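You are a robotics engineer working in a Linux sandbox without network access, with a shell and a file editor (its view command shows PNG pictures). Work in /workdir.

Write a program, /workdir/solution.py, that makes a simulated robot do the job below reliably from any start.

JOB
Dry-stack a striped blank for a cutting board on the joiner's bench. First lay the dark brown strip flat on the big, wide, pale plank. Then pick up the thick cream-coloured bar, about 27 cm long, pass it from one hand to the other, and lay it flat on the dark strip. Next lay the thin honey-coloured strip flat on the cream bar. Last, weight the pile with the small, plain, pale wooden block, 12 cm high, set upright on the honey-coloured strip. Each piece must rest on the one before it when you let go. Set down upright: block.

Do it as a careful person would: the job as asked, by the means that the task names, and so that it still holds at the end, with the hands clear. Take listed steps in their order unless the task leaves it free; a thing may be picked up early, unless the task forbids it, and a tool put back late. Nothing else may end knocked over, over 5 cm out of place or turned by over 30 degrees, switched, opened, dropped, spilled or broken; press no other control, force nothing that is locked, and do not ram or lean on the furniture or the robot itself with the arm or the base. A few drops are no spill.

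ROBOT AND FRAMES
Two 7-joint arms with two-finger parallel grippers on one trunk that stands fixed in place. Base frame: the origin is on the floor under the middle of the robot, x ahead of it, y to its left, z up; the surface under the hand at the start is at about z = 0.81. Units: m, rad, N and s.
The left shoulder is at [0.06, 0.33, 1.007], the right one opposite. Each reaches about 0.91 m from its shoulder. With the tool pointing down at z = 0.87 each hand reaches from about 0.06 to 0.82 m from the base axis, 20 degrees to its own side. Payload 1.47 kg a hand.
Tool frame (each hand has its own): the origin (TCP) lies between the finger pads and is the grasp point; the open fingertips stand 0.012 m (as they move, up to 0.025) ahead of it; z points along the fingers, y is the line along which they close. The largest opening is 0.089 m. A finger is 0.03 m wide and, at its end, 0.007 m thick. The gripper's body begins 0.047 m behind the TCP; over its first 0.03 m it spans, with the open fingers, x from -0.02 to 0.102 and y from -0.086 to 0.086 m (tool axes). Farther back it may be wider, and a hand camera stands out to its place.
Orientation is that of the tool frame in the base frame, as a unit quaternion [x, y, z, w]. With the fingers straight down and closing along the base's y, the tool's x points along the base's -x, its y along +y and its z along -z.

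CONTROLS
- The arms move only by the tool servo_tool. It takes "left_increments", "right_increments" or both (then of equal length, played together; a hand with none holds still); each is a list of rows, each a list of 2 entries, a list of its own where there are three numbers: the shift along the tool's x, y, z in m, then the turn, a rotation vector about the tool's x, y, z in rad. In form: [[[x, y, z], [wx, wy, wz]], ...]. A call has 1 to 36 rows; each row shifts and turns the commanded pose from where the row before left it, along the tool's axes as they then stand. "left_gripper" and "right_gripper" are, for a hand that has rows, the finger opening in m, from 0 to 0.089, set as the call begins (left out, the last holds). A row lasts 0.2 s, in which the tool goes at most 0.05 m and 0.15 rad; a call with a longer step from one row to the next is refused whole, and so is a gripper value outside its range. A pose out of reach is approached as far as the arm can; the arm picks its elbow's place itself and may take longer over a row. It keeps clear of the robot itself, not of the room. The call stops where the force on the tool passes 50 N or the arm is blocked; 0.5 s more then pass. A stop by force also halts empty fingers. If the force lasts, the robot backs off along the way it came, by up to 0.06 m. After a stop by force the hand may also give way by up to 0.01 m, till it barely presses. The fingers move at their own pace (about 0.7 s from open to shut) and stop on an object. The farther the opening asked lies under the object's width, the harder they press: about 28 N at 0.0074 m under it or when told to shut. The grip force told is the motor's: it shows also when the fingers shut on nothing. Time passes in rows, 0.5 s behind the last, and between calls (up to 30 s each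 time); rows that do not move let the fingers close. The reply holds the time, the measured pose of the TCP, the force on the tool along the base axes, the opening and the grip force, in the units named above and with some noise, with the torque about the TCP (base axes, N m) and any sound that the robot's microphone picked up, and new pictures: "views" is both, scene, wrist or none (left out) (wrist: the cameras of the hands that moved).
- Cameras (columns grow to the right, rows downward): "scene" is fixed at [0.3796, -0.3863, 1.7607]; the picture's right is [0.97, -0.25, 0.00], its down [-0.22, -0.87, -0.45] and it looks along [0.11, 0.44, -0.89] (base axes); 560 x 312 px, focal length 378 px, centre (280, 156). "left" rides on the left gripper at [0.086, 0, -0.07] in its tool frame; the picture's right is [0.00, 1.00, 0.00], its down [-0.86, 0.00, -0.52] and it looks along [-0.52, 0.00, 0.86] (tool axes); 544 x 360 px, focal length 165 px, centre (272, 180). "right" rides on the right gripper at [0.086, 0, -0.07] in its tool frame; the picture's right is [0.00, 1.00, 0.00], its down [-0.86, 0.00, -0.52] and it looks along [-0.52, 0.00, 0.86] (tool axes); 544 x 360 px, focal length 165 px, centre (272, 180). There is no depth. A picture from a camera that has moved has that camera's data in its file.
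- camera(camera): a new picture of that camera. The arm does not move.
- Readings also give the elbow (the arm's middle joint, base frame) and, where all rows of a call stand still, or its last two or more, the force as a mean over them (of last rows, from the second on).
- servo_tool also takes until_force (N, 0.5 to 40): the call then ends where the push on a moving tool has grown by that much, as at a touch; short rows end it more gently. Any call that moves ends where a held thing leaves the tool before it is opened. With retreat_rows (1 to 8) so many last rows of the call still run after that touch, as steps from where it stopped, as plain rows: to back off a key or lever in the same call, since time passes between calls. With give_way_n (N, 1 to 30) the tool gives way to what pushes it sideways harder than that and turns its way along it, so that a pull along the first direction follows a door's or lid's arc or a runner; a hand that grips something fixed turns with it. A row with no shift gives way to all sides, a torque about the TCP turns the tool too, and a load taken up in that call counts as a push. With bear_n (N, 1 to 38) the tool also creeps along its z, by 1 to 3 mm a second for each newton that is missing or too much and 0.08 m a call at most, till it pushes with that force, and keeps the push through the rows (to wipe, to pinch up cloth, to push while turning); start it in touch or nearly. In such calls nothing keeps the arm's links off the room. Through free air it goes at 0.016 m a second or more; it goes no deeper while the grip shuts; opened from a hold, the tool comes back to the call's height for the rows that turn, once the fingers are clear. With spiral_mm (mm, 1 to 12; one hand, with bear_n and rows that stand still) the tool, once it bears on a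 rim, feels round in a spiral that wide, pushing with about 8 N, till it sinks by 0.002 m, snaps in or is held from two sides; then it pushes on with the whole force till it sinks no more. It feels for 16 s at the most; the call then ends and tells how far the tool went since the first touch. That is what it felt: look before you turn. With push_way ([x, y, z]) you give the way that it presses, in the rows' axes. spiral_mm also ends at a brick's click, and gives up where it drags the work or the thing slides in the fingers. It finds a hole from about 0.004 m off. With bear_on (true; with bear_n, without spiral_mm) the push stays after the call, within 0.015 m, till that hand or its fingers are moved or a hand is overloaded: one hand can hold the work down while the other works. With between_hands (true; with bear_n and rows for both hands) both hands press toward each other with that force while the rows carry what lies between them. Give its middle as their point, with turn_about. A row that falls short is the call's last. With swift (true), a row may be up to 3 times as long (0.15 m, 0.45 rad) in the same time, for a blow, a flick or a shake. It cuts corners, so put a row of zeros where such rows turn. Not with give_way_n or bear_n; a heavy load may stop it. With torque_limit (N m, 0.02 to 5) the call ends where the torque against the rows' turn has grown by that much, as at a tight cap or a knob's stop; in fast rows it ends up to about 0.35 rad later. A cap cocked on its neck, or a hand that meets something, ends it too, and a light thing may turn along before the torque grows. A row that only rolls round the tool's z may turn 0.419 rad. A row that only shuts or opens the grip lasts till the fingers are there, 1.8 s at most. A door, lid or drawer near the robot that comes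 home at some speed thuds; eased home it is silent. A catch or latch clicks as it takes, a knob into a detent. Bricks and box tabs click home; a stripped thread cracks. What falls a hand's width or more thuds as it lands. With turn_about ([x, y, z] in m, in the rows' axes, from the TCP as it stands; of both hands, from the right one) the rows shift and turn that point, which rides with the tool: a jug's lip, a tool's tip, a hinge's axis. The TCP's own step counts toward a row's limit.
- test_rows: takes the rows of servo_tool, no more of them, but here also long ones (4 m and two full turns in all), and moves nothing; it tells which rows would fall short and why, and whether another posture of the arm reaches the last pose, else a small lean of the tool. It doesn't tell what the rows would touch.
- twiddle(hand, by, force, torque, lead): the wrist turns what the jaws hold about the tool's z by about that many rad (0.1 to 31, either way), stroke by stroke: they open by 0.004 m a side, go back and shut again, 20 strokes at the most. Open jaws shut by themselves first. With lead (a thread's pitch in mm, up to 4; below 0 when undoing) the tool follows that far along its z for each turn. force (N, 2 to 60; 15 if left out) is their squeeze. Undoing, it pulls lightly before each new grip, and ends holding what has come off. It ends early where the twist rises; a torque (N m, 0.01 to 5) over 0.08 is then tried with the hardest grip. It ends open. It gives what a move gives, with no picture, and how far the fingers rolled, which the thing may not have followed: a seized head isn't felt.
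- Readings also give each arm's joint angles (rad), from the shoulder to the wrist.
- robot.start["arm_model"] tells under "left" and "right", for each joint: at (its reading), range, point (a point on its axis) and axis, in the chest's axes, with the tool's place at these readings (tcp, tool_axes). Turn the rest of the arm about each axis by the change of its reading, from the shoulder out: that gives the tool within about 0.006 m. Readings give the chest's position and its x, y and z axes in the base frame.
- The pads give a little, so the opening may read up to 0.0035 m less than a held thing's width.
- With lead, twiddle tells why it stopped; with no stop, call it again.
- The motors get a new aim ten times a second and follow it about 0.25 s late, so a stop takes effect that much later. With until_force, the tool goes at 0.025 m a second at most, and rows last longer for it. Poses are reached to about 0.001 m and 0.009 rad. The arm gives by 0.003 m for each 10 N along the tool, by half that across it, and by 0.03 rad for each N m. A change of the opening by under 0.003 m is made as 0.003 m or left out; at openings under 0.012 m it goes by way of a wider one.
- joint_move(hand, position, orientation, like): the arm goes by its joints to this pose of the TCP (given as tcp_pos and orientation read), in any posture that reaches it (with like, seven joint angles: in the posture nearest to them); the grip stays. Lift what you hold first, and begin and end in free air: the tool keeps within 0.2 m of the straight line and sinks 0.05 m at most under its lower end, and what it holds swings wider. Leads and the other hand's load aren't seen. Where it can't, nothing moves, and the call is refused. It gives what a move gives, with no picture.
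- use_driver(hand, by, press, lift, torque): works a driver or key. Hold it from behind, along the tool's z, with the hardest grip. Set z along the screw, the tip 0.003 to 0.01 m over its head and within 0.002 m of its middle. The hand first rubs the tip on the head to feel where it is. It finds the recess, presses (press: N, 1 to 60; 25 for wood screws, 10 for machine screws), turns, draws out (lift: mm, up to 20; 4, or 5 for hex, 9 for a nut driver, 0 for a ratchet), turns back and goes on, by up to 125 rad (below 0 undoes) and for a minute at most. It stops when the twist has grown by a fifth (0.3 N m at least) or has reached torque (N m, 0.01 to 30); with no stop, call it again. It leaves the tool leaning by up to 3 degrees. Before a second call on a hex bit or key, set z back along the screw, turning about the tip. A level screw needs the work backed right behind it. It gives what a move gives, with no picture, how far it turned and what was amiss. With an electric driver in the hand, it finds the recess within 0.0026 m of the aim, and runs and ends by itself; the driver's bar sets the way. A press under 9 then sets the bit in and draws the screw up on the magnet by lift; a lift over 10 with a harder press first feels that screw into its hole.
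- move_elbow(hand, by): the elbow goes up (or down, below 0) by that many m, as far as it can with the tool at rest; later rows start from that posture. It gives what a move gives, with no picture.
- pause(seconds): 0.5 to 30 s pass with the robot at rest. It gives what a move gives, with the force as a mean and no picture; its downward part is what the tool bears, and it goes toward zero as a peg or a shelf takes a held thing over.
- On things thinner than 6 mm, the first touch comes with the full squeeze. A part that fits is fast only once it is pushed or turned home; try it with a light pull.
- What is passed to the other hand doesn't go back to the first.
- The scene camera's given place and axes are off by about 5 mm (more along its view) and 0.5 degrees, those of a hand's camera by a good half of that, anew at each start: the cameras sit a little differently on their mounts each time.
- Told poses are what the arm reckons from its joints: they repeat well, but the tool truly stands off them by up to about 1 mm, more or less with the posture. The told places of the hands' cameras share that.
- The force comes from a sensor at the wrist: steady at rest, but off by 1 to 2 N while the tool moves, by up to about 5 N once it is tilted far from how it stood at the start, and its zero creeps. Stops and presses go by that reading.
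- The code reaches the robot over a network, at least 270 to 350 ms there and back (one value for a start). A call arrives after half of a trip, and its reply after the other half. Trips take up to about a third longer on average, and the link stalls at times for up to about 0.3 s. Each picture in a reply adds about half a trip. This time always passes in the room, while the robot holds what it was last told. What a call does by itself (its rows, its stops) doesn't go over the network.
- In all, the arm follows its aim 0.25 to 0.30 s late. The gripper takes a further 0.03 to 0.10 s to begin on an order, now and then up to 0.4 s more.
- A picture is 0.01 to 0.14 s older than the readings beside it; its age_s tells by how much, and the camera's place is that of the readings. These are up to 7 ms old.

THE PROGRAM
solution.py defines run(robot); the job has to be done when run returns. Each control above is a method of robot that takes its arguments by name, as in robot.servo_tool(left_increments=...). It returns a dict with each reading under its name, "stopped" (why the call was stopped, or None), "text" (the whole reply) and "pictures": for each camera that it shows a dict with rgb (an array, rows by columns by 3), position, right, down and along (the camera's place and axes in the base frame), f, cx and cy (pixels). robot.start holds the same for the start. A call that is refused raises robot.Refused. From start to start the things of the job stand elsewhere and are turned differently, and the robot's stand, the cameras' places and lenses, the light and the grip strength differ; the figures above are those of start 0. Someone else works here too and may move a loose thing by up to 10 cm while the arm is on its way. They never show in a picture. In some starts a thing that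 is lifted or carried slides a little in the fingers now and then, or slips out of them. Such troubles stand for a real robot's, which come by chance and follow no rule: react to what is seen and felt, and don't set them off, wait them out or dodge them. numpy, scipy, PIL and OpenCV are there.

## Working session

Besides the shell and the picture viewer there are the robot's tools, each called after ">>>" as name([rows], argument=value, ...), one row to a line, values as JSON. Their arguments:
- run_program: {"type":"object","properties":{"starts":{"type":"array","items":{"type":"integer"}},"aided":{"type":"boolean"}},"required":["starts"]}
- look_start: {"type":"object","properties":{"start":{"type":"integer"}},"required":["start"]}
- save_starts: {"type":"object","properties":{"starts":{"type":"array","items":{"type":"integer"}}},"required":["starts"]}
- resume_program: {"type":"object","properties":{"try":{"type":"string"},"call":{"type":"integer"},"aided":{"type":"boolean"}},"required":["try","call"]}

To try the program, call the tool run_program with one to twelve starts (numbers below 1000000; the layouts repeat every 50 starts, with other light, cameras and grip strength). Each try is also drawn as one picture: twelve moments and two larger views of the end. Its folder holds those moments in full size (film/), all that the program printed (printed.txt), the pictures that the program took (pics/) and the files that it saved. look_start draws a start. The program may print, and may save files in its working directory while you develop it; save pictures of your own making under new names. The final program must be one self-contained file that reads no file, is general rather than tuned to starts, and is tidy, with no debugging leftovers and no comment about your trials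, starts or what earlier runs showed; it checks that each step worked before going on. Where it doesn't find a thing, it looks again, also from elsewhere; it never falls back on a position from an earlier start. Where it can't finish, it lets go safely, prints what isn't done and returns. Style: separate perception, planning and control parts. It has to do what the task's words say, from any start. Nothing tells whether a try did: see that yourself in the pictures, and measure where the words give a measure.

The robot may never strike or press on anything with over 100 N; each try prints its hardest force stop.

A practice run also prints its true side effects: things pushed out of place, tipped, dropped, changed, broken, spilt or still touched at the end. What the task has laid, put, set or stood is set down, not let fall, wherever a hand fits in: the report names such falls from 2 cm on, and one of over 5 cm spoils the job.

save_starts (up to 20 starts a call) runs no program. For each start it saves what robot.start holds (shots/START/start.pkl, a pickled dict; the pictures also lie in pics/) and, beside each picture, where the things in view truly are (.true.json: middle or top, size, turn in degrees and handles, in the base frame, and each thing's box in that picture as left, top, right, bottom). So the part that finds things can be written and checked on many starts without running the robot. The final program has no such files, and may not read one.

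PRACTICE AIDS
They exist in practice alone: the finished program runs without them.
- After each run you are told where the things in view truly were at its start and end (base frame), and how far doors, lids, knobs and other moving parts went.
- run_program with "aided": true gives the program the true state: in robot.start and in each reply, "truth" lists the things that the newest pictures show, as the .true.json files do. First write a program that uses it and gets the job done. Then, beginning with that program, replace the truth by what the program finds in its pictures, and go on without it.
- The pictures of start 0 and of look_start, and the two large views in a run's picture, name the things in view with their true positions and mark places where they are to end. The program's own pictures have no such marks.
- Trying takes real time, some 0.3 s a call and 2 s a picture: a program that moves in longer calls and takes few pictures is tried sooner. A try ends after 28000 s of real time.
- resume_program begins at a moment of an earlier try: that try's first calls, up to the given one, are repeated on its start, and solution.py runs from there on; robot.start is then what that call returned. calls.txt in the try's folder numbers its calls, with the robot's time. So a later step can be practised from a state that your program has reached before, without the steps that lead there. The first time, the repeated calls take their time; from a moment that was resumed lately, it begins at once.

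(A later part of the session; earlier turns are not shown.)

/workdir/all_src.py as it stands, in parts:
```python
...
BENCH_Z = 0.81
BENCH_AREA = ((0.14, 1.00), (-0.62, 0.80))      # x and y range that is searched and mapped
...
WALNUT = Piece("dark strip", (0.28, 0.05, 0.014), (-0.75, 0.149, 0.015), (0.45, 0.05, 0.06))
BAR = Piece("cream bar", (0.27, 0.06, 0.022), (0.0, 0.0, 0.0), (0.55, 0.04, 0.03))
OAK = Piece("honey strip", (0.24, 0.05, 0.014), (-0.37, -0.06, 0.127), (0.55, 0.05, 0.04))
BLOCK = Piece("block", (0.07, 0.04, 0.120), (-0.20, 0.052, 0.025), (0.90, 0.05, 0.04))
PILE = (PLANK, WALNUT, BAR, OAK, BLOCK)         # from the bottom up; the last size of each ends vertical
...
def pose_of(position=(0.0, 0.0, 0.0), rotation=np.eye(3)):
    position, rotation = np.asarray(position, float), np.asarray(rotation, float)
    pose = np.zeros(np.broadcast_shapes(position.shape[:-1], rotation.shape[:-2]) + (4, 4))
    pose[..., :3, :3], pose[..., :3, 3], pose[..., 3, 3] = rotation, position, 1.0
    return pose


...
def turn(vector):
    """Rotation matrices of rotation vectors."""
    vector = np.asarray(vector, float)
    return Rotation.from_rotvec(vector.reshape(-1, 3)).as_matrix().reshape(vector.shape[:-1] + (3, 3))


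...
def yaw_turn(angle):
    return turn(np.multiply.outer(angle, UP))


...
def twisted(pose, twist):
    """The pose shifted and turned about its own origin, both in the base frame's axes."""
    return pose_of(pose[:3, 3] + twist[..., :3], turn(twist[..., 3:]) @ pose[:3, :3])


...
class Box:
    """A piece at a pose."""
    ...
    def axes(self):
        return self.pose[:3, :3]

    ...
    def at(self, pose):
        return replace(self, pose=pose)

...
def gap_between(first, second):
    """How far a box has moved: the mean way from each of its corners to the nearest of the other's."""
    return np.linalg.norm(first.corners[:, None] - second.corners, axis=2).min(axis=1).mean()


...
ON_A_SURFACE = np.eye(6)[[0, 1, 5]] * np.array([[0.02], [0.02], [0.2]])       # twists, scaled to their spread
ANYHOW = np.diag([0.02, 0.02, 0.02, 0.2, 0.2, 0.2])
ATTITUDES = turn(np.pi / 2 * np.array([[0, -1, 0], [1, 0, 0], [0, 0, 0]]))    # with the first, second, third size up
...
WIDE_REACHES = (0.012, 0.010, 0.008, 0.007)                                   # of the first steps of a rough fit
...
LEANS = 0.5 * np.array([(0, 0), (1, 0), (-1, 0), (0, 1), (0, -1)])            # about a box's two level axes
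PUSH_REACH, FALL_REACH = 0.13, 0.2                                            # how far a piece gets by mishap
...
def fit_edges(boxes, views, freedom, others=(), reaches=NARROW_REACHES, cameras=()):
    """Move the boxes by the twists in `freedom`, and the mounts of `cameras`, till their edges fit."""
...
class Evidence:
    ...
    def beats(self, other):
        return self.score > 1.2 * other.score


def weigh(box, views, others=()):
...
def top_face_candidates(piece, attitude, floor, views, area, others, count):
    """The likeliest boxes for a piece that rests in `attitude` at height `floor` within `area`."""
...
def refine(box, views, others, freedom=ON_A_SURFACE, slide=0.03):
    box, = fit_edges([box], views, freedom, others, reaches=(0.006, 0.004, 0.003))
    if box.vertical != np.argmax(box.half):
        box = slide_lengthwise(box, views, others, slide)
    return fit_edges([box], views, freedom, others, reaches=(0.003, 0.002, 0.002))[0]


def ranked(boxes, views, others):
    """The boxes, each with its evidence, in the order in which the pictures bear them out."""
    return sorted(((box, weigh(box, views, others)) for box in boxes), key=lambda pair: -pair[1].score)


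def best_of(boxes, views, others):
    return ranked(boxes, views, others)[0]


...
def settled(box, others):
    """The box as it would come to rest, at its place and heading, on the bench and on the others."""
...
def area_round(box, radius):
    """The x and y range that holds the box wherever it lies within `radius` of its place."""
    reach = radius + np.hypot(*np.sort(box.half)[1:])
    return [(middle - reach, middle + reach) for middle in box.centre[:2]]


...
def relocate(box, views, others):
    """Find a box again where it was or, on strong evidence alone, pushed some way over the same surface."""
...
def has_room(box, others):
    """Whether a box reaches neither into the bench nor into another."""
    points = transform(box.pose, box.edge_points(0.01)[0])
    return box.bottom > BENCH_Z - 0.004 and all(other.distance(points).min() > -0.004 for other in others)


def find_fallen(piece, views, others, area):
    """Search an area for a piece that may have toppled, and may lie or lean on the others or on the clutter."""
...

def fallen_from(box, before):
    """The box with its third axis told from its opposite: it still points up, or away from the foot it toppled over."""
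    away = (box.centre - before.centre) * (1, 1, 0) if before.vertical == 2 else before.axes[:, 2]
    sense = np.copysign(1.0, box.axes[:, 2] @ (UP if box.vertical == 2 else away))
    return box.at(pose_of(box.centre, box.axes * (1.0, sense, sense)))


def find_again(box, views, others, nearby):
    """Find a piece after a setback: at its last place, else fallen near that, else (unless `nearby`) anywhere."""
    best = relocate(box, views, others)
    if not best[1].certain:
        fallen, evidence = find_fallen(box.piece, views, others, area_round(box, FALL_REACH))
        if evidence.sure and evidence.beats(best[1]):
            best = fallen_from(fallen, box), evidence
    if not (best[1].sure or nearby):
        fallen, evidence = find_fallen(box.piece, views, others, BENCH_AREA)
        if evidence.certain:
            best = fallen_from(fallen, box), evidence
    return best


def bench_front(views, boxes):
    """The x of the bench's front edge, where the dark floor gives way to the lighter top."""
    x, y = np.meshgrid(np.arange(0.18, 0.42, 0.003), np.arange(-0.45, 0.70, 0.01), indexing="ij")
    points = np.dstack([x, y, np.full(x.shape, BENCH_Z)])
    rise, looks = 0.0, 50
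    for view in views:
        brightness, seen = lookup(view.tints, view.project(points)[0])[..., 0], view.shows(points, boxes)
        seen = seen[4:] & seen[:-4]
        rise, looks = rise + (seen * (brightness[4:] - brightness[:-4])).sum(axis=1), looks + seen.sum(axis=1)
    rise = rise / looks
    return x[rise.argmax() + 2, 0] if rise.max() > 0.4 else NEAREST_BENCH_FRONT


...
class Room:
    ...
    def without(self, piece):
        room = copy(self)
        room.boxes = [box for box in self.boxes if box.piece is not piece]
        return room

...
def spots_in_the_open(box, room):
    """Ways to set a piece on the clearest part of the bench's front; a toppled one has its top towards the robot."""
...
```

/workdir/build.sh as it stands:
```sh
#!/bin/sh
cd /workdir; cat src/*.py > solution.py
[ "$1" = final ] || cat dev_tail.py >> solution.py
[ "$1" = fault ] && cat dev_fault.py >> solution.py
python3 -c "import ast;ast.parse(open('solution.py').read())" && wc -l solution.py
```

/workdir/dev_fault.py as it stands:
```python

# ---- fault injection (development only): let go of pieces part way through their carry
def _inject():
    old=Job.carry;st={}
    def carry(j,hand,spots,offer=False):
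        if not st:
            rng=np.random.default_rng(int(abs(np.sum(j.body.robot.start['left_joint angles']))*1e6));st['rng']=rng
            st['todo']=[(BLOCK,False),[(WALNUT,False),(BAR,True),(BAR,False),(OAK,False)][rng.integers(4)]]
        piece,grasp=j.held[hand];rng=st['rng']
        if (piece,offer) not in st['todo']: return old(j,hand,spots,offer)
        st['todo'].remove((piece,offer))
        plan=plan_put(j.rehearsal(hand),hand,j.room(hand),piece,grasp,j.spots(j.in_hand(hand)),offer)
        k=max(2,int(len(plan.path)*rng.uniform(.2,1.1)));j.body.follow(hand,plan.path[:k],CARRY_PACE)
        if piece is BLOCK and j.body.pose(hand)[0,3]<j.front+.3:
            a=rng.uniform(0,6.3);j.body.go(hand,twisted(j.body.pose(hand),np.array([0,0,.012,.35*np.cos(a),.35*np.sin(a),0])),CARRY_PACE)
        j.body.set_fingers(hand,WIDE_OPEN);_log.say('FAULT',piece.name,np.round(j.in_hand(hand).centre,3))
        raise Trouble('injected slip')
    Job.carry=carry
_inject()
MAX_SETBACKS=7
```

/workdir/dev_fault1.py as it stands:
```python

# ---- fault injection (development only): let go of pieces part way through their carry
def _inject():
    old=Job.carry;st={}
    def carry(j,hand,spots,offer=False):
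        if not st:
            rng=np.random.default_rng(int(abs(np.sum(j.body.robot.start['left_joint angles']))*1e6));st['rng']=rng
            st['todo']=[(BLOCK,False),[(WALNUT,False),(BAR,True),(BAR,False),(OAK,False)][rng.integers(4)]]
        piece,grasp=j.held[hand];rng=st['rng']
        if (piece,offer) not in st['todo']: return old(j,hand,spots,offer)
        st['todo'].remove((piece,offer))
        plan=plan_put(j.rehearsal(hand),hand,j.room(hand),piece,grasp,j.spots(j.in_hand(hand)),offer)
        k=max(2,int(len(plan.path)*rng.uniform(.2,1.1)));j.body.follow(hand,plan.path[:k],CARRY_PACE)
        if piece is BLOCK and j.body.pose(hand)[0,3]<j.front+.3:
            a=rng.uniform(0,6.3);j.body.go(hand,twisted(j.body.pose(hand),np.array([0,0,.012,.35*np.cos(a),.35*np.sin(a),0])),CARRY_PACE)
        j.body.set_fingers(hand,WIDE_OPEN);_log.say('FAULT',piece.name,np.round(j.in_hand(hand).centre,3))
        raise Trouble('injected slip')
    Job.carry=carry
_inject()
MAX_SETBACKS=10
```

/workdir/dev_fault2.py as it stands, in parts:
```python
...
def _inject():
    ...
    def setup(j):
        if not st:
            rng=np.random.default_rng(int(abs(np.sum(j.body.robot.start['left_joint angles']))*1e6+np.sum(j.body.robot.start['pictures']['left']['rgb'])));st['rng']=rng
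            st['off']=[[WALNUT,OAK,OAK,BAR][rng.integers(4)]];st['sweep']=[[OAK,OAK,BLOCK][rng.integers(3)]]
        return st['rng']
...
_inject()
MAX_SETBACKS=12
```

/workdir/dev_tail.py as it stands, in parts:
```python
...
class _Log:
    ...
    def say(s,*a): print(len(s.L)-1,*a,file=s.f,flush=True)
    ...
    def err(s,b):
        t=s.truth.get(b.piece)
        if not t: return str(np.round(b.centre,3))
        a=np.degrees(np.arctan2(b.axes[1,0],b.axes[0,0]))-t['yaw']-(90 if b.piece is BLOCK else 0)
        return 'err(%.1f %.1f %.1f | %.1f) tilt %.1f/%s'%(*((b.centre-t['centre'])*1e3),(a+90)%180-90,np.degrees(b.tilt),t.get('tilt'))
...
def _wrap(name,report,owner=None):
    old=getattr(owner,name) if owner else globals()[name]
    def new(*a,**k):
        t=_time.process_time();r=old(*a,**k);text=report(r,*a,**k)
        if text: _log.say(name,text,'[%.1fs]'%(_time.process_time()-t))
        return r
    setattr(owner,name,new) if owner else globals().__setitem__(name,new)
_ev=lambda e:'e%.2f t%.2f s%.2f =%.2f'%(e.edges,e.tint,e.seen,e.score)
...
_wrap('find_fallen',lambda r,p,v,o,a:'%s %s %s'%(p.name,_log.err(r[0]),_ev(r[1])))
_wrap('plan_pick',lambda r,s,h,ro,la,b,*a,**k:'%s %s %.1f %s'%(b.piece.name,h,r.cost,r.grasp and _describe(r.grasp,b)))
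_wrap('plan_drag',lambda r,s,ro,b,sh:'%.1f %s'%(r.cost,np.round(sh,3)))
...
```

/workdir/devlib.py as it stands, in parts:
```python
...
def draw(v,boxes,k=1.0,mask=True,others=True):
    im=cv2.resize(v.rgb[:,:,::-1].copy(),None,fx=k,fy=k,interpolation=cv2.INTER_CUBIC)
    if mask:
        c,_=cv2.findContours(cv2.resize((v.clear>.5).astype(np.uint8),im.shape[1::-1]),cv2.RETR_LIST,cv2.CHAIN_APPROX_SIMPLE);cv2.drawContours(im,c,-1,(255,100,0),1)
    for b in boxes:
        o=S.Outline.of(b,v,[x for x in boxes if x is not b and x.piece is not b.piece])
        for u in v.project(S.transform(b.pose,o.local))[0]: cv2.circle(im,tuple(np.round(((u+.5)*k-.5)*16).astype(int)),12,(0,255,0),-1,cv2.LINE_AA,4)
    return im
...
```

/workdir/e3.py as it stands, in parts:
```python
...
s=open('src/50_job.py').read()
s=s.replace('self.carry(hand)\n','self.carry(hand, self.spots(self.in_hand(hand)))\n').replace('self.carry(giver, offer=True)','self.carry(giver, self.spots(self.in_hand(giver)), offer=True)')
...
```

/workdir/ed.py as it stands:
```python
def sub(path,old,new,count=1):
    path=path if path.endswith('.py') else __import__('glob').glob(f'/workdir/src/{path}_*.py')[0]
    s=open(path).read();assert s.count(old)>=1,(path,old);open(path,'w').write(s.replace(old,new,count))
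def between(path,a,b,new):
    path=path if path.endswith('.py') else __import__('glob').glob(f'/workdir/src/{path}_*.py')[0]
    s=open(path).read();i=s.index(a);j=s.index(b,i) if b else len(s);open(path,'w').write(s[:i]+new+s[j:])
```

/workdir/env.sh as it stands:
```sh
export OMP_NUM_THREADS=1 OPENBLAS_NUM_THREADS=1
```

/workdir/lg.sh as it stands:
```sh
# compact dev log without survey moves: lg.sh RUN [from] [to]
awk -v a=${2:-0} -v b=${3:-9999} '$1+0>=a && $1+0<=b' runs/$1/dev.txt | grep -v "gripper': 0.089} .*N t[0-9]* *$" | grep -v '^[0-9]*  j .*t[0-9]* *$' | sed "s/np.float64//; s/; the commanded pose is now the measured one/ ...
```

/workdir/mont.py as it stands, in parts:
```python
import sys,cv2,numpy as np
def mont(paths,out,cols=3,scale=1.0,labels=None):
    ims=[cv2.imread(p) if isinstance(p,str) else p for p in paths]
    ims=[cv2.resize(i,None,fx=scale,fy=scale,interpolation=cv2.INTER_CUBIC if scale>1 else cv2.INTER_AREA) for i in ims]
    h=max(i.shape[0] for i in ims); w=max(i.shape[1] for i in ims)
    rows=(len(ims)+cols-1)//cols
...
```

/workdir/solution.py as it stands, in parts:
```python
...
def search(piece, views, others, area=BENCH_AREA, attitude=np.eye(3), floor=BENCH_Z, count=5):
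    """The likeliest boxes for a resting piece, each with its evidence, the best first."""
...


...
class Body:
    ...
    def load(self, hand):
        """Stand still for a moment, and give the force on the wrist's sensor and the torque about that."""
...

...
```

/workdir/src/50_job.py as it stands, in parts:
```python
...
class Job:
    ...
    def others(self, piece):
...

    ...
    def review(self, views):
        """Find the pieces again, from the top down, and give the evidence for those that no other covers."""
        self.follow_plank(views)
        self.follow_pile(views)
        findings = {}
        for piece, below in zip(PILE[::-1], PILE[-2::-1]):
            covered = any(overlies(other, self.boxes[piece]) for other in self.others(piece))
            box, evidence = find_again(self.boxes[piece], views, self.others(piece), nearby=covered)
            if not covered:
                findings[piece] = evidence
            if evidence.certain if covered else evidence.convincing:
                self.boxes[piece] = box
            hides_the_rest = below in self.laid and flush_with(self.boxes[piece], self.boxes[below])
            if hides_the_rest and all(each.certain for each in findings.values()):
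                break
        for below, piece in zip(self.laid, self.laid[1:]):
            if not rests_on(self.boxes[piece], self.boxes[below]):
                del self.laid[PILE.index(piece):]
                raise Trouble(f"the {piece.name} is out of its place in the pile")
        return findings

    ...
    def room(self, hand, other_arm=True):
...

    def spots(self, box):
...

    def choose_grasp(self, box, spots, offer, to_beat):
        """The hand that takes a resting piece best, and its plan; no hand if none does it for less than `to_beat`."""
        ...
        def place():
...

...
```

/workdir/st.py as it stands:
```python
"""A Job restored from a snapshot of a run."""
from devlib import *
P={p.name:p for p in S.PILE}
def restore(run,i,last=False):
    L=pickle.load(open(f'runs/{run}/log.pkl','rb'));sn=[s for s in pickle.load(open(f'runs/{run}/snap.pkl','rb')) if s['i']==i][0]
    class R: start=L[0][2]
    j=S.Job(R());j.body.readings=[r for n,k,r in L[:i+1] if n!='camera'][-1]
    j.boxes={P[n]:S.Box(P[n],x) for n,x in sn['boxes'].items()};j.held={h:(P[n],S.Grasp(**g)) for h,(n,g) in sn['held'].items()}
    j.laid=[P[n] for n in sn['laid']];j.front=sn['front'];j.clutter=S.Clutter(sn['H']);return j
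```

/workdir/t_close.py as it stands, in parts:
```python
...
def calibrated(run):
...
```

```bash
cd /workdir && . ./env.sh && cp v/final_022.py solution.py; n=$(grep "FAULT block" runs/028_start270/dev.txt | cut -d' ' -f1); sh lg.sh 028_start270 $n 999 | grep -v "^[0-9]* \. " | grep -E "block" | head -14; cat > x_270.py <<'EOF'
from t_close import *
from st import restore
from pv import say
from mont import mont
run='028_start270';L,V,cams=calibrated(run)
k=int([l for l in open(f'runs/{run}/dev.txt') if 'FAULT block' in l][0].split()[0])
sn=[s['i'] for s in pickle.load(open(f'runs/{run}/snap.pkl','rb')) if s['i']<=k];j=restore(run,sn[-1]);j.cameras=cams;j.held={}
vs=[V[i]() for i in sorted(V) if i>k][:12]
t=[t for v in vs for t in v.things if t['name']=='beech block'][-1];print(t)
if __name__=='__main__':
    mont([draw(v,[],1.0,False) for v in vs[::2]],'v/a.png',3,1.0)
EOF
python3 x_270.py
```

```text
185 FAULT block [0.574 0.074 0.934]
217 relocate block 12v moved 0.7 err(35.0 -91.6 25.0 | -45.4) tilt 0.0/85 e0.07 t0.79 s1.00 =0.07 [1.7s]
217 find_fallen block err(-158.3 -272.3 27.8 | -86.9) tilt 29.3/85 e0.27 t0.82 s1.00 =0.27 [42.7s]
217 find_fallen block err(-160.4 518.4 -15.0 | -87.7) tilt 90.0/85 e0.32 t0.87 s1.00 =0.32 [66.4s]
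217 ## Setback: the block was not found.
249 relocate block 12v moved 1.3 err(35.4 -91.2 25.0 | -43.6) tilt 0.0/85 e0.07 t0.76 s1.00 =0.07 [2.1s]
249 find_fallen block err(-177.6 -334.8 9.3 | -80.7) tilt 89.6/85 e0.23 t0.88 s1.00 =0.23 [50.3s]
249 find_fallen block err(-162.6 511.7 -15.0 | -87.6) tilt 90.0/85 e0.31 t0.88 s1.00 =0.31 [71.0s]
249 ## Setback: the block was not found.
281 relocate block 12v moved 1.6 err(34.2 -91.6 25.0 | -44.5) tilt 0.0/85 e0.07 t0.74 s1.00 =0.07 [2.6s]
281 find_fallen block err(-163.3 -295.7 -15.0 | -87.7) tilt 90.0/85 e0.26 t0.83 s1.00 =0.26 [50.4s]
281 find_fallen block err(-161.4 530.5 -15.0 | -88.0) tilt 90.0/85 e0.31 t0.89 s1.00 =0.31 [76.2s]
281 ## Setback: the block was not found.
313 relocate block 12v moved 0.8 err(35.0 -91.7 25.0 | -45.1) tilt 0.0/85 e0.07 t0.78 s1.00 =0.07 [2.1s]
{'name': 'beech block', 'centre': [0.538, 0.165, 0.845], 'size': [0.04, 0.07, 0.12], 'yaw': 177.0, 'tilt': 85, 'foot_top_z': [0.81, 0.88]}
```

View /workdir/v/a.png

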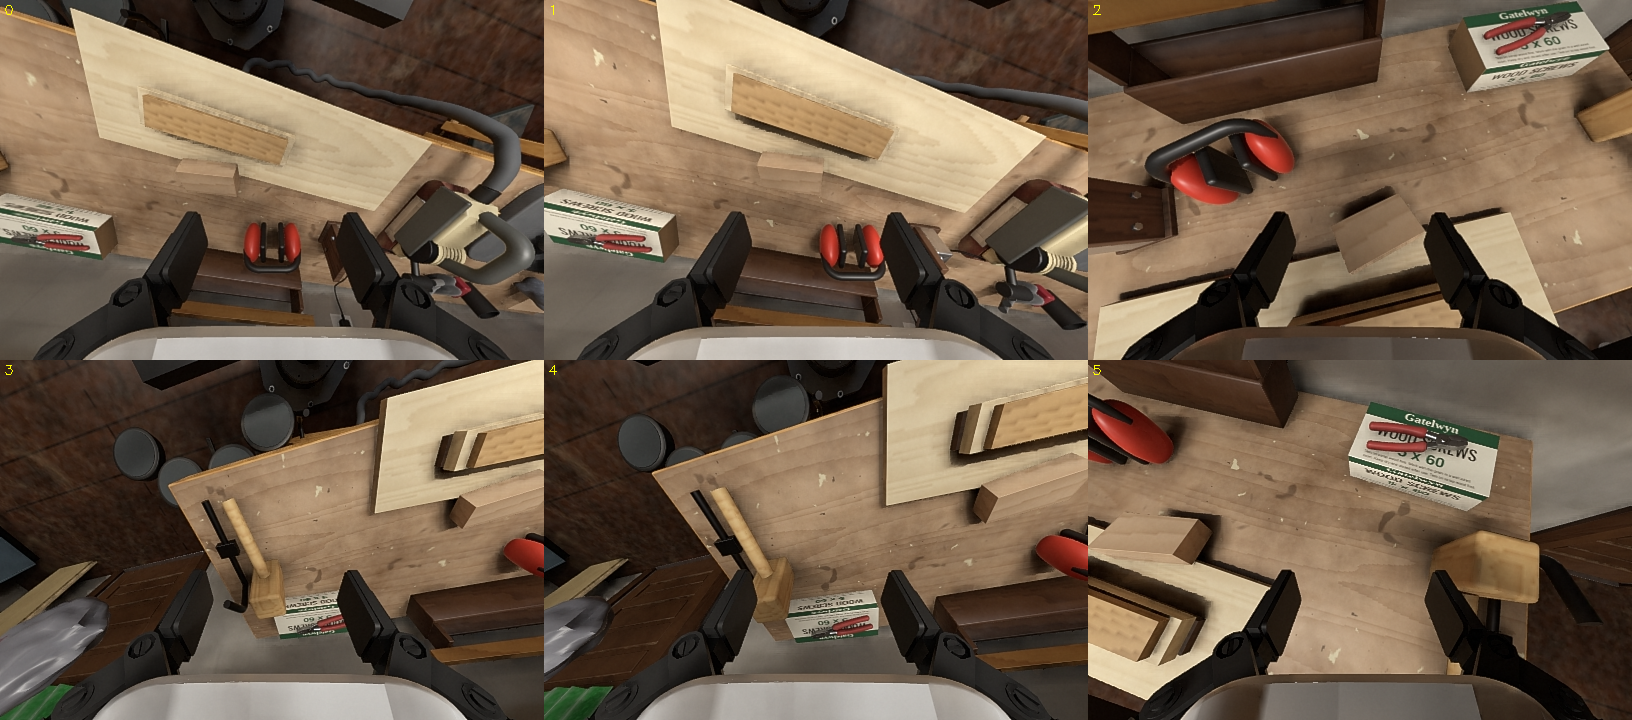

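```bash
cd /workdir && . ./env.sh && cat > x_270b.py <<'EOF'
from x_270 import *
import time
oth=j.others(S.BLOCK);c=np.array(t['centre']);start=S.Box(S.BLOCK,S.pose_of((.573,.074,.87)))
area=S.area_round(start,S.FALL_REACH)
off=int(sys.argv[1])*12;vs=[V[i]() for i in sorted(V) if i>k][off:off+12]
for a in (0,1):
  for floor in (.81,.828,.846):
    t0=time.time();C=S.top_face_candidates(S.BLOCK,S.ATTITUDES[a],floor,vs,area,oth,12)
    near=[(r,b) for r,b in enumerate(C) if np.linalg.norm((b.centre-c)[:2])<.04]
    print('att',a,'h',np.abs(S.ATTITUDES[a][2])@S.BLOCK.size,floor,[r for r,b in near],'%.1fs'%(time.time()-t0))
    for r,box in near[:1]:
        t0=time.time()
        leans=S.turn(S.LEANS@np.delete(box.axes.T,box.vertical,axis=0));poses=S.pose_of(box.centre,leans@box.axes)
        P=[S.fit_edges([box.at(p)],vs,S.ANYHOW,oth,S.WIDE_REACHES)[0] for p in poses];t1=time.time()
        b,e=S.ranked(P,vs,oth)[0];f=S.refine(b,vs,oth,S.ANYHOW)
        s_=S.settled(box,oth);s_,=S.fit_edges([s_],vs,S.ON_A_SURFACE,oth,S.WIDE_REACHES);s_=S.settled(S.refine(S.settled(s_,oth),vs,oth),oth)
        print('    ',say(box),'->',say(f),'%.2f %.2f'%(e.score,S.weigh(f,vs,oth).score),S.has_room(f,oth),'rest %.2f'%S.weigh(s_,vs,oth).score,'%.1fs'%(t1-t0),flush=True)
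EOF
python3 x_270b.py 0 > s1.txt 2>&1 & python3 x_270b.py 1 > s2.txt 2>&1; wait; cat s1.txt s2.txt
```

```text
{'name': 'beech block', 'centre': [0.538, 0.165, 0.845], 'size': [0.04, 0.07, 0.12], 'yaw': 177.0, 'tilt': 85, 'foot_top_z': [0.81, 0.88]}
att 0 h 0.07000000000000003 0.81 [0, 2] 1.2s
     block [0.536 0.145 0.845] yaw 90 tilt 90.0 -> block [0.531 0.161 0.845] yaw 62 tilt 89.4 0.16 0.22 False rest 0.17 0.8s
att 0 h 0.07000000000000003 0.828 [0] 1.1s
     block [0.524 0.165 0.863] yaw 102 tilt 90.0 -> block [0.522 0.161 0.861] yaw -71 tilt 71.2 0.18 0.18 False rest 0.17 0.8s
att 0 h 0.07000000000000003 0.846 [1, 2, 3, 11] 1.1s
     block [0.516 0.157 0.881] yaw 90 tilt 90.0 -> block [0.517 0.164 0.873] yaw 132 tilt 83.5 0.17 0.18 True rest 0.16 0.8s
att 1 h 0.04000000000000003 0.81 [10] 0.7s
     block [0.556 0.177 0.83 ] yaw 171 tilt 90.0 -> block [0.553 0.17  0.839] yaw 168 tilt 88.4 0.19 0.19 False rest 0.16 0.8s
att 1 h 0.04000000000000003 0.828 [0, 2, 4, 5] 0.7s
     block [0.52  0.133 0.848] yaw 90 tilt 90.0 -> block [0.519 0.131 0.858] yaw 91 tilt 66.0 0.19 0.19 True rest 0.15 0.6s
att 1 h 0.04000000000000003 0.846 [2, 7] 0.5s
     block [0.512 0.181 0.866] yaw 90 tilt 90.0 -> block [0.512 0.182 0.86 ] yaw 92 tilt 66.2 0.18 0.20 True rest 0.16 0.7s
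{'name': 'beech block', 'centre': [0.538, 0.165, 0.845], 'size': [0.04, 0.07, 0.12], 'yaw': 177.0, 'tilt': 85, 'foot_top_z': [0.81, 0.88]}
att 0 h 0.07000000000000003 0.81 [3, 5] 1.1s
     block [0.536 0.137 0.845] yaw 90 tilt 90.0 -> block [0.533 0.161 0.84 ] yaw 92 tilt 75.1 0.18 0.18 False rest 0.17 0.8s
att 0 h 0.07000000000000003 0.828 [1] 1.1s
     block [0.524 0.165 0.863] yaw 102 tilt 90.0 -> block [0.527 0.163 0.858] yaw 25 tilt 86.8 0.22 0.24 False rest 0.23 0.7s
att 0 h 0.07000000000000003 0.846 [3] 0.9s
     block [0.504 0.169 0.881] yaw 90 tilt 90.0 -> block [0.5   0.163 0.883] yaw 167 tilt 83.6 0.17 0.17 True rest 0.16 0.8s
att 1 h 0.04000000000000003 0.81 [] 0.7s
att 1 h 0.04000000000000003 0.828 [2, 4, 10] 0.7s
     block [0.516 0.157 0.848] yaw 90 tilt 90.0 -> block [0.515 0.156 0.853] yaw 88 tilt 87.9 0.14 0.15 False rest 0.13 0.7s
att 1 h 0.04000000000000003 0.846 [5, 6] 0.7s
     block [0.54  0.137 0.866] yaw 90 tilt 90.0 -> block [0.529 0.142 0.868] yaw 80 tilt 81.6 0.13 0.16 True rest 0.20 0.9s
```

```bash
cd /workdir && . ./env.sh && cat > x_270c.py <<'EOF'
from x_270 import *
import time
oth=j.others(S.BLOCK);c=np.array(t['centre']);start=S.Box(S.BLOCK,S.pose_of((.573,.074,.87)))
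area=S.area_round(start,S.FALL_REACH)
off=int(sys.argv[1])*12;vs=[V[i]() for i in sorted(V) if i>k][off:off+12]
R=[]
for yaw in range(60,125,10):
    ax=S.yaw_turn(np.radians(yaw-90))@S.ATTITUDES[1]
    b=S.settled(S.Box(S.BLOCK,S.pose_of(c,ax)),oth);f,=S.fit_edges([b],vs,S.ANYHOW,oth,S.WIDE_REACHES);f=S.refine(f,vs,oth,S.ANYHOW)
    e=S.weigh(f,vs,oth);R.append((e.score,f));print(yaw,np.round(b.centre,3),np.round(f.centre,3),np.round(f.axes[:,2],2),'e%.2f t%.2f'%(e.edges,e.tint))
true=max(R,key=lambda r:r[0])[1]
rng=np.random.default_rng(0)
for a,floor in ((0,.81),(0,.828),(1,.828),(1,.846)):
    C=S.top_face_candidates(S.BLOCK,S.ATTITUDES[a],floor,vs,area,oth,4)
    for box in [b for b in C if np.linalg.norm((b.centre-c)[:2])<.05][:1]:
        t0=time.time();best=(box,S.weigh(box,vs,oth));log=[]
        for it in range(40):
            g=best[0].at(S.twisted(best[0].pose,rng.normal(size=6)*[.012,.012,.008,.25,.25,.25]))
            f,=S.fit_edges([g],vs,S.ANYHOW,oth,S.WIDE_REACHES);e=S.weigh(f,vs,oth)
            if e.score>best[1].score: best=(f,e);log.append('%d:%.2f'%(it,e.score))
        print(a,floor,*log,'gap %.0f'%(1e3*S.gap_between(best[0],true)),'%.0fs'%(time.time()-t0),flush=True)
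EOF
python3 x_270c.py 0 > s1.txt 2>&1 & python3 x_270c.py 1 > s2.txt 2>&1; wait; cat s1.txt s2.txt
```

```text
{'name': 'beech block', 'centre': [0.538, 0.165, 0.845], 'size': [0.04, 0.07, 0.12], 'yaw': 177.0, 'tilt': 85, 'foot_top_z': [0.81, 0.88]}
60 [0.538 0.165 0.846] [0.535 0.16  0.848] [-0.49 -0.86  0.13] e0.10 t0.88
70 [0.538 0.165 0.846] [0.534 0.161 0.85 ] [-0.34 -0.93  0.14] e0.11 t0.90
80 [0.538 0.165 0.845] [0.539 0.162 0.846] [ 0.04 -1.    0.02] e0.22 t0.92
90 [0.538 0.165 0.845] [0.539 0.166 0.845] [ 0.18 -0.98 -0.08] e0.48 t0.92
100 [0.538 0.165 0.845] [0.539 0.166 0.845] [ 0.18 -0.98 -0.08] e0.48 t0.92
110 [0.538 0.165 0.846] [0.539 0.166 0.845] [ 0.18 -0.98 -0.08] e0.48 t0.92
120 [0.538 0.165 0.846] [0.539 0.166 0.845] [ 0.19 -0.98 -0.08] e0.48 t0.92
0 0.81 0:0.17 2:0.20 10:0.20 37:0.21 gap 36 8s
0 0.828 0:0.18 11:0.21 gap 25 9s
1 0.828 0:0.17 2:0.18 31:0.18 32:0.20 33:0.22 gap 45 8s
1 0.846 0:0.13 4:0.13 11:0.13 19:0.14 24:0.15 27:0.15 32:0.16 gap 49 9s
{'name': 'beech block', 'centre': [0.538, 0.165, 0.845], 'size': [0.04, 0.07, 0.12], 'yaw': 177.0, 'tilt': 85, 'foot_top_z': [0.81, 0.88]}
60 [0.538 0.165 0.846] [0.537 0.164 0.846] [-0.51 -0.85  0.16] e0.10 t0.89
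70 [0.538 0.165 0.846] [0.542 0.172 0.844] [-0.4  -0.91  0.12] e0.10 t0.88
80 [0.538 0.165 0.845] [0.542 0.165 0.844] [-0.07 -1.   -0.02] e0.18 t0.92
90 [0.538 0.165 0.845] [0.539 0.165 0.845] [ 0.18 -0.98 -0.08] e0.47 t0.94
100 [0.538 0.165 0.845] [0.539 0.165 0.845] [ 0.18 -0.98 -0.08] e0.47 t0.94
110 [0.538 0.165 0.846] [0.539 0.165 0.845] [ 0.18 -0.98 -0.08] e0.47 t0.94
120 [0.538 0.165 0.846] [0.539 0.165 0.845] [ 0.18 -0.98 -0.08] e0.47 t0.94
0 0.81 0:0.16 1:0.17 3:0.18 9:0.18 12:0.19 37:0.25 gap 8 9s
0 0.828 6:0.18 25:0.19 gap 28 9s
1 0.828 0:0.13 2:0.14 4:0.15 11:0.18 25:0.18 31:0.20 gap 46 9s
1 0.846 0:0.16 7:0.16 gap 51 9s
```

```bash
cd /workdir && . ./env.sh && cat > x_270d.py <<'EOF'
from x_270 import *
import time
from itertools import product
oth=j.others(S.BLOCK);c=np.array(t['centre']);start=S.Box(S.BLOCK,S.pose_of((.573,.074,.87)))
area=S.area_round(start,S.FALL_REACH)
for n in map(int,sys.argv[1:]):
    vs=[V[i]() for i in sorted(V) if i>k][12*n:12*n+12];rng=np.random.default_rng(n);t0=time.time()
    C=[b for a,floor in product((0,1),(.81,.828,.846)) for b in S.top_face_candidates(S.BLOCK,S.ATTITUDES[a],floor,vs,area,oth,2)]
    G=[]
    for b in C:
        for tw in rng.normal(size=(40,3))@S.ON_A_SURFACE:
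            roll=S.pose_of(rotation=S.turn([0,0,rng.integers(2)*np.pi/2]))
            g=S.settled(b.at(S.twisted(b.pose,tw)@roll),oth)
            if 0.02<np.linalg.norm(g.axes-g.level_axes)<.8: G.append(g)
    t1=time.time();pre=np.array([S.weigh(g,vs,oth).score for g in G]);t2=time.time()
    F=[S.fit_edges([g],vs,S.ANYHOW,oth,S.WIDE_REACHES)[0] for g in G];sc=np.array([S.weigh(f,vs,oth).score for f in F])
    o=np.argsort(-sc)[:8];rank=np.argsort(np.argsort(-pre))
    print(n,len(C),len(G),'%.0f %.0f %.0fs'%(t1-t0,t2-t1,time.time()-t2),*['%.2f(%.0f,r%d)'%(sc[i],1e3*np.linalg.norm(F[i].centre-c),rank[i]) for i in o],'| best refined %.2f'%max(S.weigh(S.refine(F[i],vs,oth,S.ANYHOW),vs,oth).score for i in o),flush=True)
EOF
python3 x_270d.py 0 2 > s1.txt 2>&1 & python3 x_270d.py 1 3 > s2.txt 2>&1; wait; cat s1.txt s2.txt
```

```text
{'name': 'beech block', 'centre': [0.538, 0.165, 0.845], 'size': [0.04, 0.07, 0.12], 'yaw': 177.0, 'tilt': 85, 'foot_top_z': [0.81, 0.88]}
0 12 101 9 5 22s 0.48(1,r0) 0.48(1,r20) 0.48(1,r1) 0.36(3,r6) 0.34(5,r31) 0.31(7,r5) 0.29(4,r39) 0.25(10,r10) | best refined 0.48
2 12 139 9 7 28s 0.30(331,r65) 0.28(35,r3) 0.27(34,r9) 0.26(33,r5) 0.24(27,r0) 0.23(297,r123) 0.22(26,r4) 0.22(32,r2) | best refined 0.33
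{'name': 'beech block', 'centre': [0.538, 0.165, 0.845], 'size': [0.04, 0.07, 0.12], 'yaw': 177.0, 'tilt': 85, 'foot_top_z': [0.81, 0.88]}
1 12 42 8 2 9s 0.38(1,r6) 0.26(4,r12) 0.25(21,r1) 0.24(22,r5) 0.19(21,r18) 0.17(25,r3) 0.16(12,r4) 0.15(25,r2) | best refined 0.47
3 12 103 9 5 21s 0.48(1,r0) 0.48(1,r1) 0.48(1,r6) 0.48(1,r5) 0.34(4,r13) 0.27(7,r2) 0.26(5,r3) 0.24(31,r25) | best refined 0.48
```

```bash
cd /workdir && . ./env.sh && python3 - <<'EOF'
from ed import *
sub('25','''def fallen_from(box, before):''','''def find_askew(piece, views, others, area):
    """Search for a piece that lies tilted across another's edge, by many guesses round each likely place."""
    rng, guesses = np.random.default_rng(0), []
    attitudes, rolls = (ATTITUDES[:2], (0.0, np.pi / 2)) if piece is BLOCK else (ATTITUDES[2:], (0.0,))
    for attitude, floor in product(attitudes, BENCH_Z + 0.018 * np.arange(3)):
        for box, roll in product(top_face_candidates(piece, attitude, floor, views, area, others, 2), rolls):
            poses = twisted(box.pose @ pose_of(rotation=yaw_turn(roll)), rng.normal(size=(40, 3)) @ ON_A_SURFACE)
            guesses += [settled(box.at(pose), others) for pose in poses]
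    tilted = [box for box in guesses if 0.02 < np.linalg.norm(box.axes - box.level_axes) < 0.8] or guesses[:1]
    fitted = [fit_edges([box], views, ANYHOW, others, WIDE_REACHES)[0] for box, _ in ranked(tilted, views, others)[:24]]
    return best_of([refine(box, views, others, ANYHOW) for box in fitted], views, others)


def fallen_from(box, before):''')
between('25','def find_again(','def bench_front(','''def find_again(box, views, others, covered):
    """Find a piece after a setback: at its last place, else fallen near that.

    One that is not `covered` is then sought askew and all over the bench, where only the best evidence will do.
    """
    best, near = relocate(box, views, others), area_round(box, FALL_REACH)
    if not best[1].certain:
        fallen, evidence = find_fallen(box.piece, views, others, near)
        if evidence.sure and evidence.beats(best[1]):
            best = fallen_from(fallen, box), evidence
    for find, area in ((find_askew, near), (find_fallen, BENCH_AREA)):
        if not (best[1].certain or covered):
            fallen, evidence = find(box.piece, views, others, area)
            if evidence.certain and evidence.beats(best[1]):
                best = fallen_from(fallen, box), evidence
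    return best


''')
sub('50','self.others(piece), nearby=covered)','self.others(piece), covered)')
sub('/workdir/dev_tail.py',"_wrap('plan_pick'","_wrap('find_askew',lambda r,p,v,o,a:'%s %s %s'%(p.name,_log.err(r[0]),_ev(r[1])))\n_wrap('plan_pick'")
EOF
awk 'length>120' src/*.py
cat > x_270e.py <<'EOF'
from x_270 import *
import time
oth=j.others(S.BLOCK);c=np.array(t['centre']);start=S.Box(S.BLOCK,S.pose_of((.573,.074,.87)))
area=S.area_round(start,S.FALL_REACH)
for n in map(int,sys.argv[1:]):
    vs=[V[i]() for i in sorted(V) if i>k][12*n:12*n+12];t0=time.time()
    b,e=S.find_askew(S.BLOCK,vs,oth,area);b=S.fallen_from(b,start);print(n,say(b),np.round(b.axes[:,2],2),'%.2f'%e.score,'%.0fs'%(time.time()-t0),flush=True)
    if n==0:
        j.body.readings=vs[-1].state;j.body.readings=[r for nm,kk,r in L[:218] if nm!='camera'][-1];j.boxes[S.BLOCK]=b;j.laid=list(S.PILE[:4])
        h,p=j.choose_grasp(b,j.spots(b),False,S.HOPELESS);print(h,p.cost)
        h,p=j.choose_grasp(b,S.spots_in_the_open(b,j.room('left').without(S.BLOCK)),False,S.HOPELESS);print(h,p.cost)
    if n==1:
        for p in (S.OAK,):
            t0=time.time();b,e=S.find_askew(p,vs,[x for x in oth if x.piece is not p],S.area_round(S.Box(p,S.pose_of((.4,-.15,.817))),.2));print('strip',say(b),'%.2f'%e.score,'%.0fs'%(time.time()-t0))
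EOF
python3 x_270e.py 0 2 > s1.txt 2>&1 & python3 x_270e.py 1 3 > s2.txt 2>&1; wait; cat s1.txt s2.txt
```

```text
{'name': 'beech block', 'centre': [0.538, 0.165, 0.845], 'size': [0.04, 0.07, 0.12], 'yaw': 177.0, 'tilt': 85, 'foot_top_z': [0.81, 0.88]}
0 block [0.539 0.166 0.845] yaw -168 tilt 85.1 [-0.18  0.98  0.08] 0.48 33s
left 1.8735363181413924
left 1.6423071635102546
2 block [0.52  0.136 0.849] yaw 100 tilt 73.6 [-0.94 -0.19  0.28] 0.28 38s
{'name': 'beech block', 'centre': [0.538, 0.165, 0.845], 'size': [0.04, 0.07, 0.12], 'yaw': 177.0, 'tilt': 85, 'foot_top_z': [0.81, 0.88]}
1 block [0.539 0.165 0.845] yaw -168 tilt 85.3 [-0.18  0.98  0.08] 0.47 26s
strip honey strip [ 0.46  -0.371  0.835] yaw 7 tilt 19.8 0.15 6s
3 block [0.539 0.166 0.845] yaw -168 tilt 85.2 [-0.18  0.98  0.08] 0.48 34s
```

```bash
cd /workdir && python3 - <<'EOF'
a=open('dev_fault1.py').read().replace('def _inject():','def _inject1():').replace('\n_inject()\n','\n').replace('MAX_SETBACKS=10','')
b=open('dev_fault2.py').read().replace('def _inject():','def _inject2():').replace('\n_inject()\n','\n').replace('MAX_SETBACKS=12','').replace("st['off']=[[WALNUT,OAK,OAK,BAR][rng.integers(4)]]","rng.integers(4);st['off']=[]")
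open('dev_fault.py','w').write(a+b+'''
_run=run
MAX_SETBACKS=7
def run(robot):
    x=[t for t in robot.start['truth'] if t['name']=='maple plank'][0]['centre'][0]
    (_inject2 if abs(x-.462)<.005 else _inject1)();_run(robot)
''')
EOF
./build.sh fault
```

```text
2030 solution.py
```

>>> run_program(starts=[270,265], aided=true)

```text
start 270: the program ran to its end; ended at 736 s after 304 calls; force stops 0; side effects: none; picture: runs/029_start270/film.png
truly, at the start (base frame, m): walnut strip middle [0.48, -0.128, 0.817], turned 0.0 degrees; maple plank middle [0.425, 0.268, 0.82], turned 87.0 degrees; maple offcut middle [0.48, -0.228, 0.821], turned 0.0 degrees; oak strip middle [0.729, 0.036, 0.817], turned 93.0 degrees; beech block middle [0.627, 0.018, 0.87], turned 109.0 degrees; joiner mallet middle [0.524, -0.344, 0.875], turned -90.0 degrees; bench holdfast middle [0.526, -0.418, 0.879], turned -90.0 degrees; pliers middle [0.813, -0.22, 0.878], turned -82.0 degrees; screw carton middle [0.82, -0.238, 0.84], turned -94.0 degrees
truly, at the end (base frame, m): walnut strip middle [0.421, 0.175, 0.837], turned -93.0 degrees; maple plank middle [0.425, 0.268, 0.82], turned 87.0 degrees; maple offcut middle [0.42, 0.175, 0.855], turned 87.0 degrees; oak strip middle [0.411, 0.175, 0.873], turned 82.0 degrees; beech block middle [0.411, 0.174, 0.94], turned 172.0 degrees; belt sander middle [0.527, 0.718, 0.912], turned -90.0 degrees; bench holdfast middle [0.526, -0.418, 0.879], turned -90.0 degrees; joiner mallet middle [0.524, -0.344, 0.875], turned -90.0 degrees; dowel jig middle [0.66, 0.547, 0.875], turned -85.0 degrees; wood shaving middle [0.482, 0.875, 0.828], turned 141.0 degrees; aluminium track middle [0.7, 0.83, 1.175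], turned -90.0 degrees
Laying the dark strip.
Laying the cream bar.
Setback: injected slip.
Laying the cream bar.
Laying the honey strip.
Laying the block.
Setback: injected slip.
Laying the block.
Setback: the block met no support.
Laying the block.
The blank is stacked and weighted.

start 265: the program ran to its end; ended at 514 s after 209 calls; force stops 0; side effects: none; picture: runs/029_start265/film.png
truly, at the start (base frame, m): walnut strip middle [0.482, -0.11, 0.817], turned 0.0 degrees; maple plank middle [0.462, 0.27, 0.82], turned -91.0 degrees; maple offcut middle [0.482, -0.21, 0.821], turned 0.0 degrees; oak strip middle [0.692, -0.06, 0.817], turned -90.0 degrees; beech block middle [0.627, 0.219, 0.87], turned -58.0 degrees; joiner mallet middle [0.526, -0.326, 0.875], turned -90.0 degrees; bench holdfast middle [0.528, -0.4, 0.879], turned -90.0 degrees; long pine plank middle [0.77, 0.3, 1.202], turned -90.0 degrees
truly, at the end (base frame, m): walnut strip middle [0.461, 0.181, 0.837], turned -91.0 degrees; maple plank middle [0.462, 0.27, 0.82], turned -91.0 degrees; maple offcut middle [0.441, 0.181, 0.855], turned 97.0 degrees; oak strip middle [0.443, 0.181, 0.873], turned -83.0 degrees; beech block middle [0.444, 0.179, 0.94], turned 6.0 degrees; bench holdfast middle [0.528, -0.4, 0.879], turned -90.0 degrees; belt sander middle [0.477, 0.768, 0.912], turned -90.0 degrees; joiner mallet middle [0.526, -0.326, 0.875], turned -90.0 degrees; dowel jig middle [0.662, 0.565, 0.875], turned -85.0 degrees; long padauk plank middle [0.73, 0.5, 1.235], turned -90.0 degrees; aluminium track middle [0.65, 0.88, 1.175], turned -90.0 degrees; wood shaving middle [0.452, 0.914, 0.848], turned -171.0 degrees
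Laying the dark strip.
Laying the cream bar.
Laying the honey strip.
Laying the block.
Setback: injected sweep.
Laying the block.
The blank is stacked and weighted.
```

```bash
cd /workdir && . ./env.sh; n=$(grep "FAULT block" runs/029_start270/dev.txt | cut -d' ' -f1); sh lg.sh 029_start270 $((n+30)) $((n+62)) | cut -c1-165; ./build.sh final; awk 'length>120' solution.py; python3 - <<'EOF'
import ast,re,collections
s=open('/workdir/solution.py').read();t=ast.parse(s)
names=[n.name for n in ast.walk(t) if isinstance(n,(ast.FunctionDef,ast.ClassDef))]+[x.id for n in t.body if isinstance(n,ast.Assign) for g in n.targets for x in ast.walk(g) if isinstance(x,ast.Name)]+[(a.asname or a.name) for n in t.body if isinstance(n,(ast.Import,ast.ImportFrom)) for a in n.names]
print('unused:',[n for n in names if len(re.findall(r'\b%s\b'%n,s))<2])
print([l for l in s.splitlines() if re.search(r'trial|truth|debug|TODO|open\(|pickle|\brun [0-9]|start [0-9]',l)])
EOF
```

```text
217 relocate plank 12v moved 1.8 err(0.3 -0.1 0.0 | 0.2) e0.59 t0.69 s1.00 =0.59 [1.2s]
217 relocate honey strip 12v moved 12.1 err(0.1 0.5 0.0 | -0.6) e0.61 t0.69 s1.00 =0.61 [2.3s]
217 relocate cream bar 12v moved 4.5 err(-7.2 1.4 0.0 | -3.6) e0.30 t0.50 s1.00 =0.24 [2.5s]
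217 relocate block 12v moved 2.8 err(67.8 -19.8 20.0 | -41.1) tilt 0.0/90 e0.07 t0.79 s1.00 =0.07 [2.2s]
217 find_fallen block err(0.2 0.2 0.0 | 1.6) tilt 90.0/90 e0.51 t0.96 s1.00 =0.51 [54.3s]
217 relocate honey strip 12v moved 0.0 err(0.1 0.5 0.0 | -0.6) e0.61 t0.69 s1.00 =0.61 [1.0s]
217 ## Laying the block.
217 plan_pick block left 3.4 w70+19 off-0 lean24 camT [3.8s]
217 plan_pick block right 3.0 w70+19 off-0 lean0 cam- [2.2s]
218 . r 17 [0.473 0.097 0.97 ] F [ 0.6 -0.3 0.2] op 0.0883 0N t553 
219 relocate block 1v moved 0.7 err(0.1 -0.4 0.0 | 1.9) tilt 90.0/90 e0.43 t0.95 s1.00 =0.43 [0.1s]
220 . r 4 [0.473 0.097 0.97 ] F [ 0.6 -0.4 0.2] op 0.0883 0N t555 
222 . r 8 [0.472 0.096 0.907] F [ 0.2 -0.1 0.3] op 0.0883 0N t559 
223 nudge block moved 0.2 err(0.2 -0.6 0.0 | 1.7) tilt 90.0/90 e0.49 t0.68 s1.00 =0.48 [0.0s]
224 . r 3 [0.472 0.096 0.901] F [0.5 0. 0.2] op 0.0883 0N t561 
225 . r 15 {'until_force': 5.0} [0.472 0.096 0.85 ] F [ 0.4 -0.1 0.1] op 0.0883 0N t565 
226 . r 1 {g: 0.05500000000000001} [0.472 0.096 0.85 ] F [ 0.4 -0.1 0.1] op 0.0701 28N t566 
227 . r 7 [0.472 0.096 0.876] F [ 0.1 -0.2 -2.3] op 0.0701 28N t569 
228 . r 4 [0.472 0.096 0.876] F [ 0.2 -0.1 -2.5] op 0.0701 28N t570 
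228 centre_of_weight off 1 [0.0s]
229 check_grip right err(-3.8 -0.7 13.7 | 7.0) tilt 89.3/90 e0.71 t0.06 s0.09 =0.15 [0.4s]
229 plan_put 1.5 [3.6s]
230 . r 30 [0.494 0.179 1.001] F [ 0.5 0.7 -2.2] op 0.0701 28N t582 
232 check_grip right err(-4.4 -25.1 -20.3 | 0.3) tilt 0.1/1 e0.76 t0.61 s0.13 =0.44 [0.7s]
232 nudge honey strip moved 0.0 err(1.1 0.5 0.0 | 0.4) e0.03 t0.50 s0.06 =0.01 [0.0s]
238 relocate plank 4v moved 1.2 err(0.4 1.1 0.0 | 0.3) e0.65 t0.89 s0.82 =0.65 [0.4s]
238 relocate honey strip 4v moved 0.4 err(1.3 0.2 0.0 | 0.5) e0.53 t0.89 s1.00 =0.53 [0.3s]
238 plan_put 1.1 [0.3s]
239 . r 4 [0.496 0.19 1.026] F [ 0.8 0.8 -1.9] op 0.0701 28N t596 
240 . r 9 [0.416 0.2 1.013] F [ 0.3 0.5 -2.1] op 0.0701 28N t599 
241 check_grip right err(-3.8 -24.7 -19.8 | 0.5) tilt 0.3/1 e0.76 t0.56 s0.13 =0.41 [0.4s]
242 . r 3 [0.416 0.2 1.012] F [ 0.7 0.6 -2.1] op 0.0701 27N t602 
243 . r 27 {'until_force': 5.0} [0.416 0.201 0.983] F [ 0.5 0.4 -2. ] op 0.0701 28N t608 
243 ## Setback: the block met no support.
244 . r 31 {'until_force': 5.0} [0.416 0.201 0.975] F [0.4 0.8 0.3] op 0.0701 28N t610 stopped in row 7 (right hand): TOUCH; the commanded pose now lies on the row's
246 . r 13 [0.4 0.081 0.975] F [0.7 0.6 0.3] op 0.0883 0N t615 
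1894 solution.py
unused: []
['def spots_in_the_open(box, room):', '        spots = spots_in_the_open(box, self.room(HANDS[0]).without(box.piece))']
```

```bash
cd /workdir && cp solution.py v/final_030.py && cp -r src v/src_ctx11 && ls runs shots | grep -o '[0-9]*$' | sort -n | uniq | awk '$1>=275' | tr '\n' ' '; tail -5 solution.py
```

```text
297         print("Not done:", ", ".join(piece.name for piece in PILE[len(self.laid):]) or "the last check")


def run(robot):
    Job(robot).run()
```

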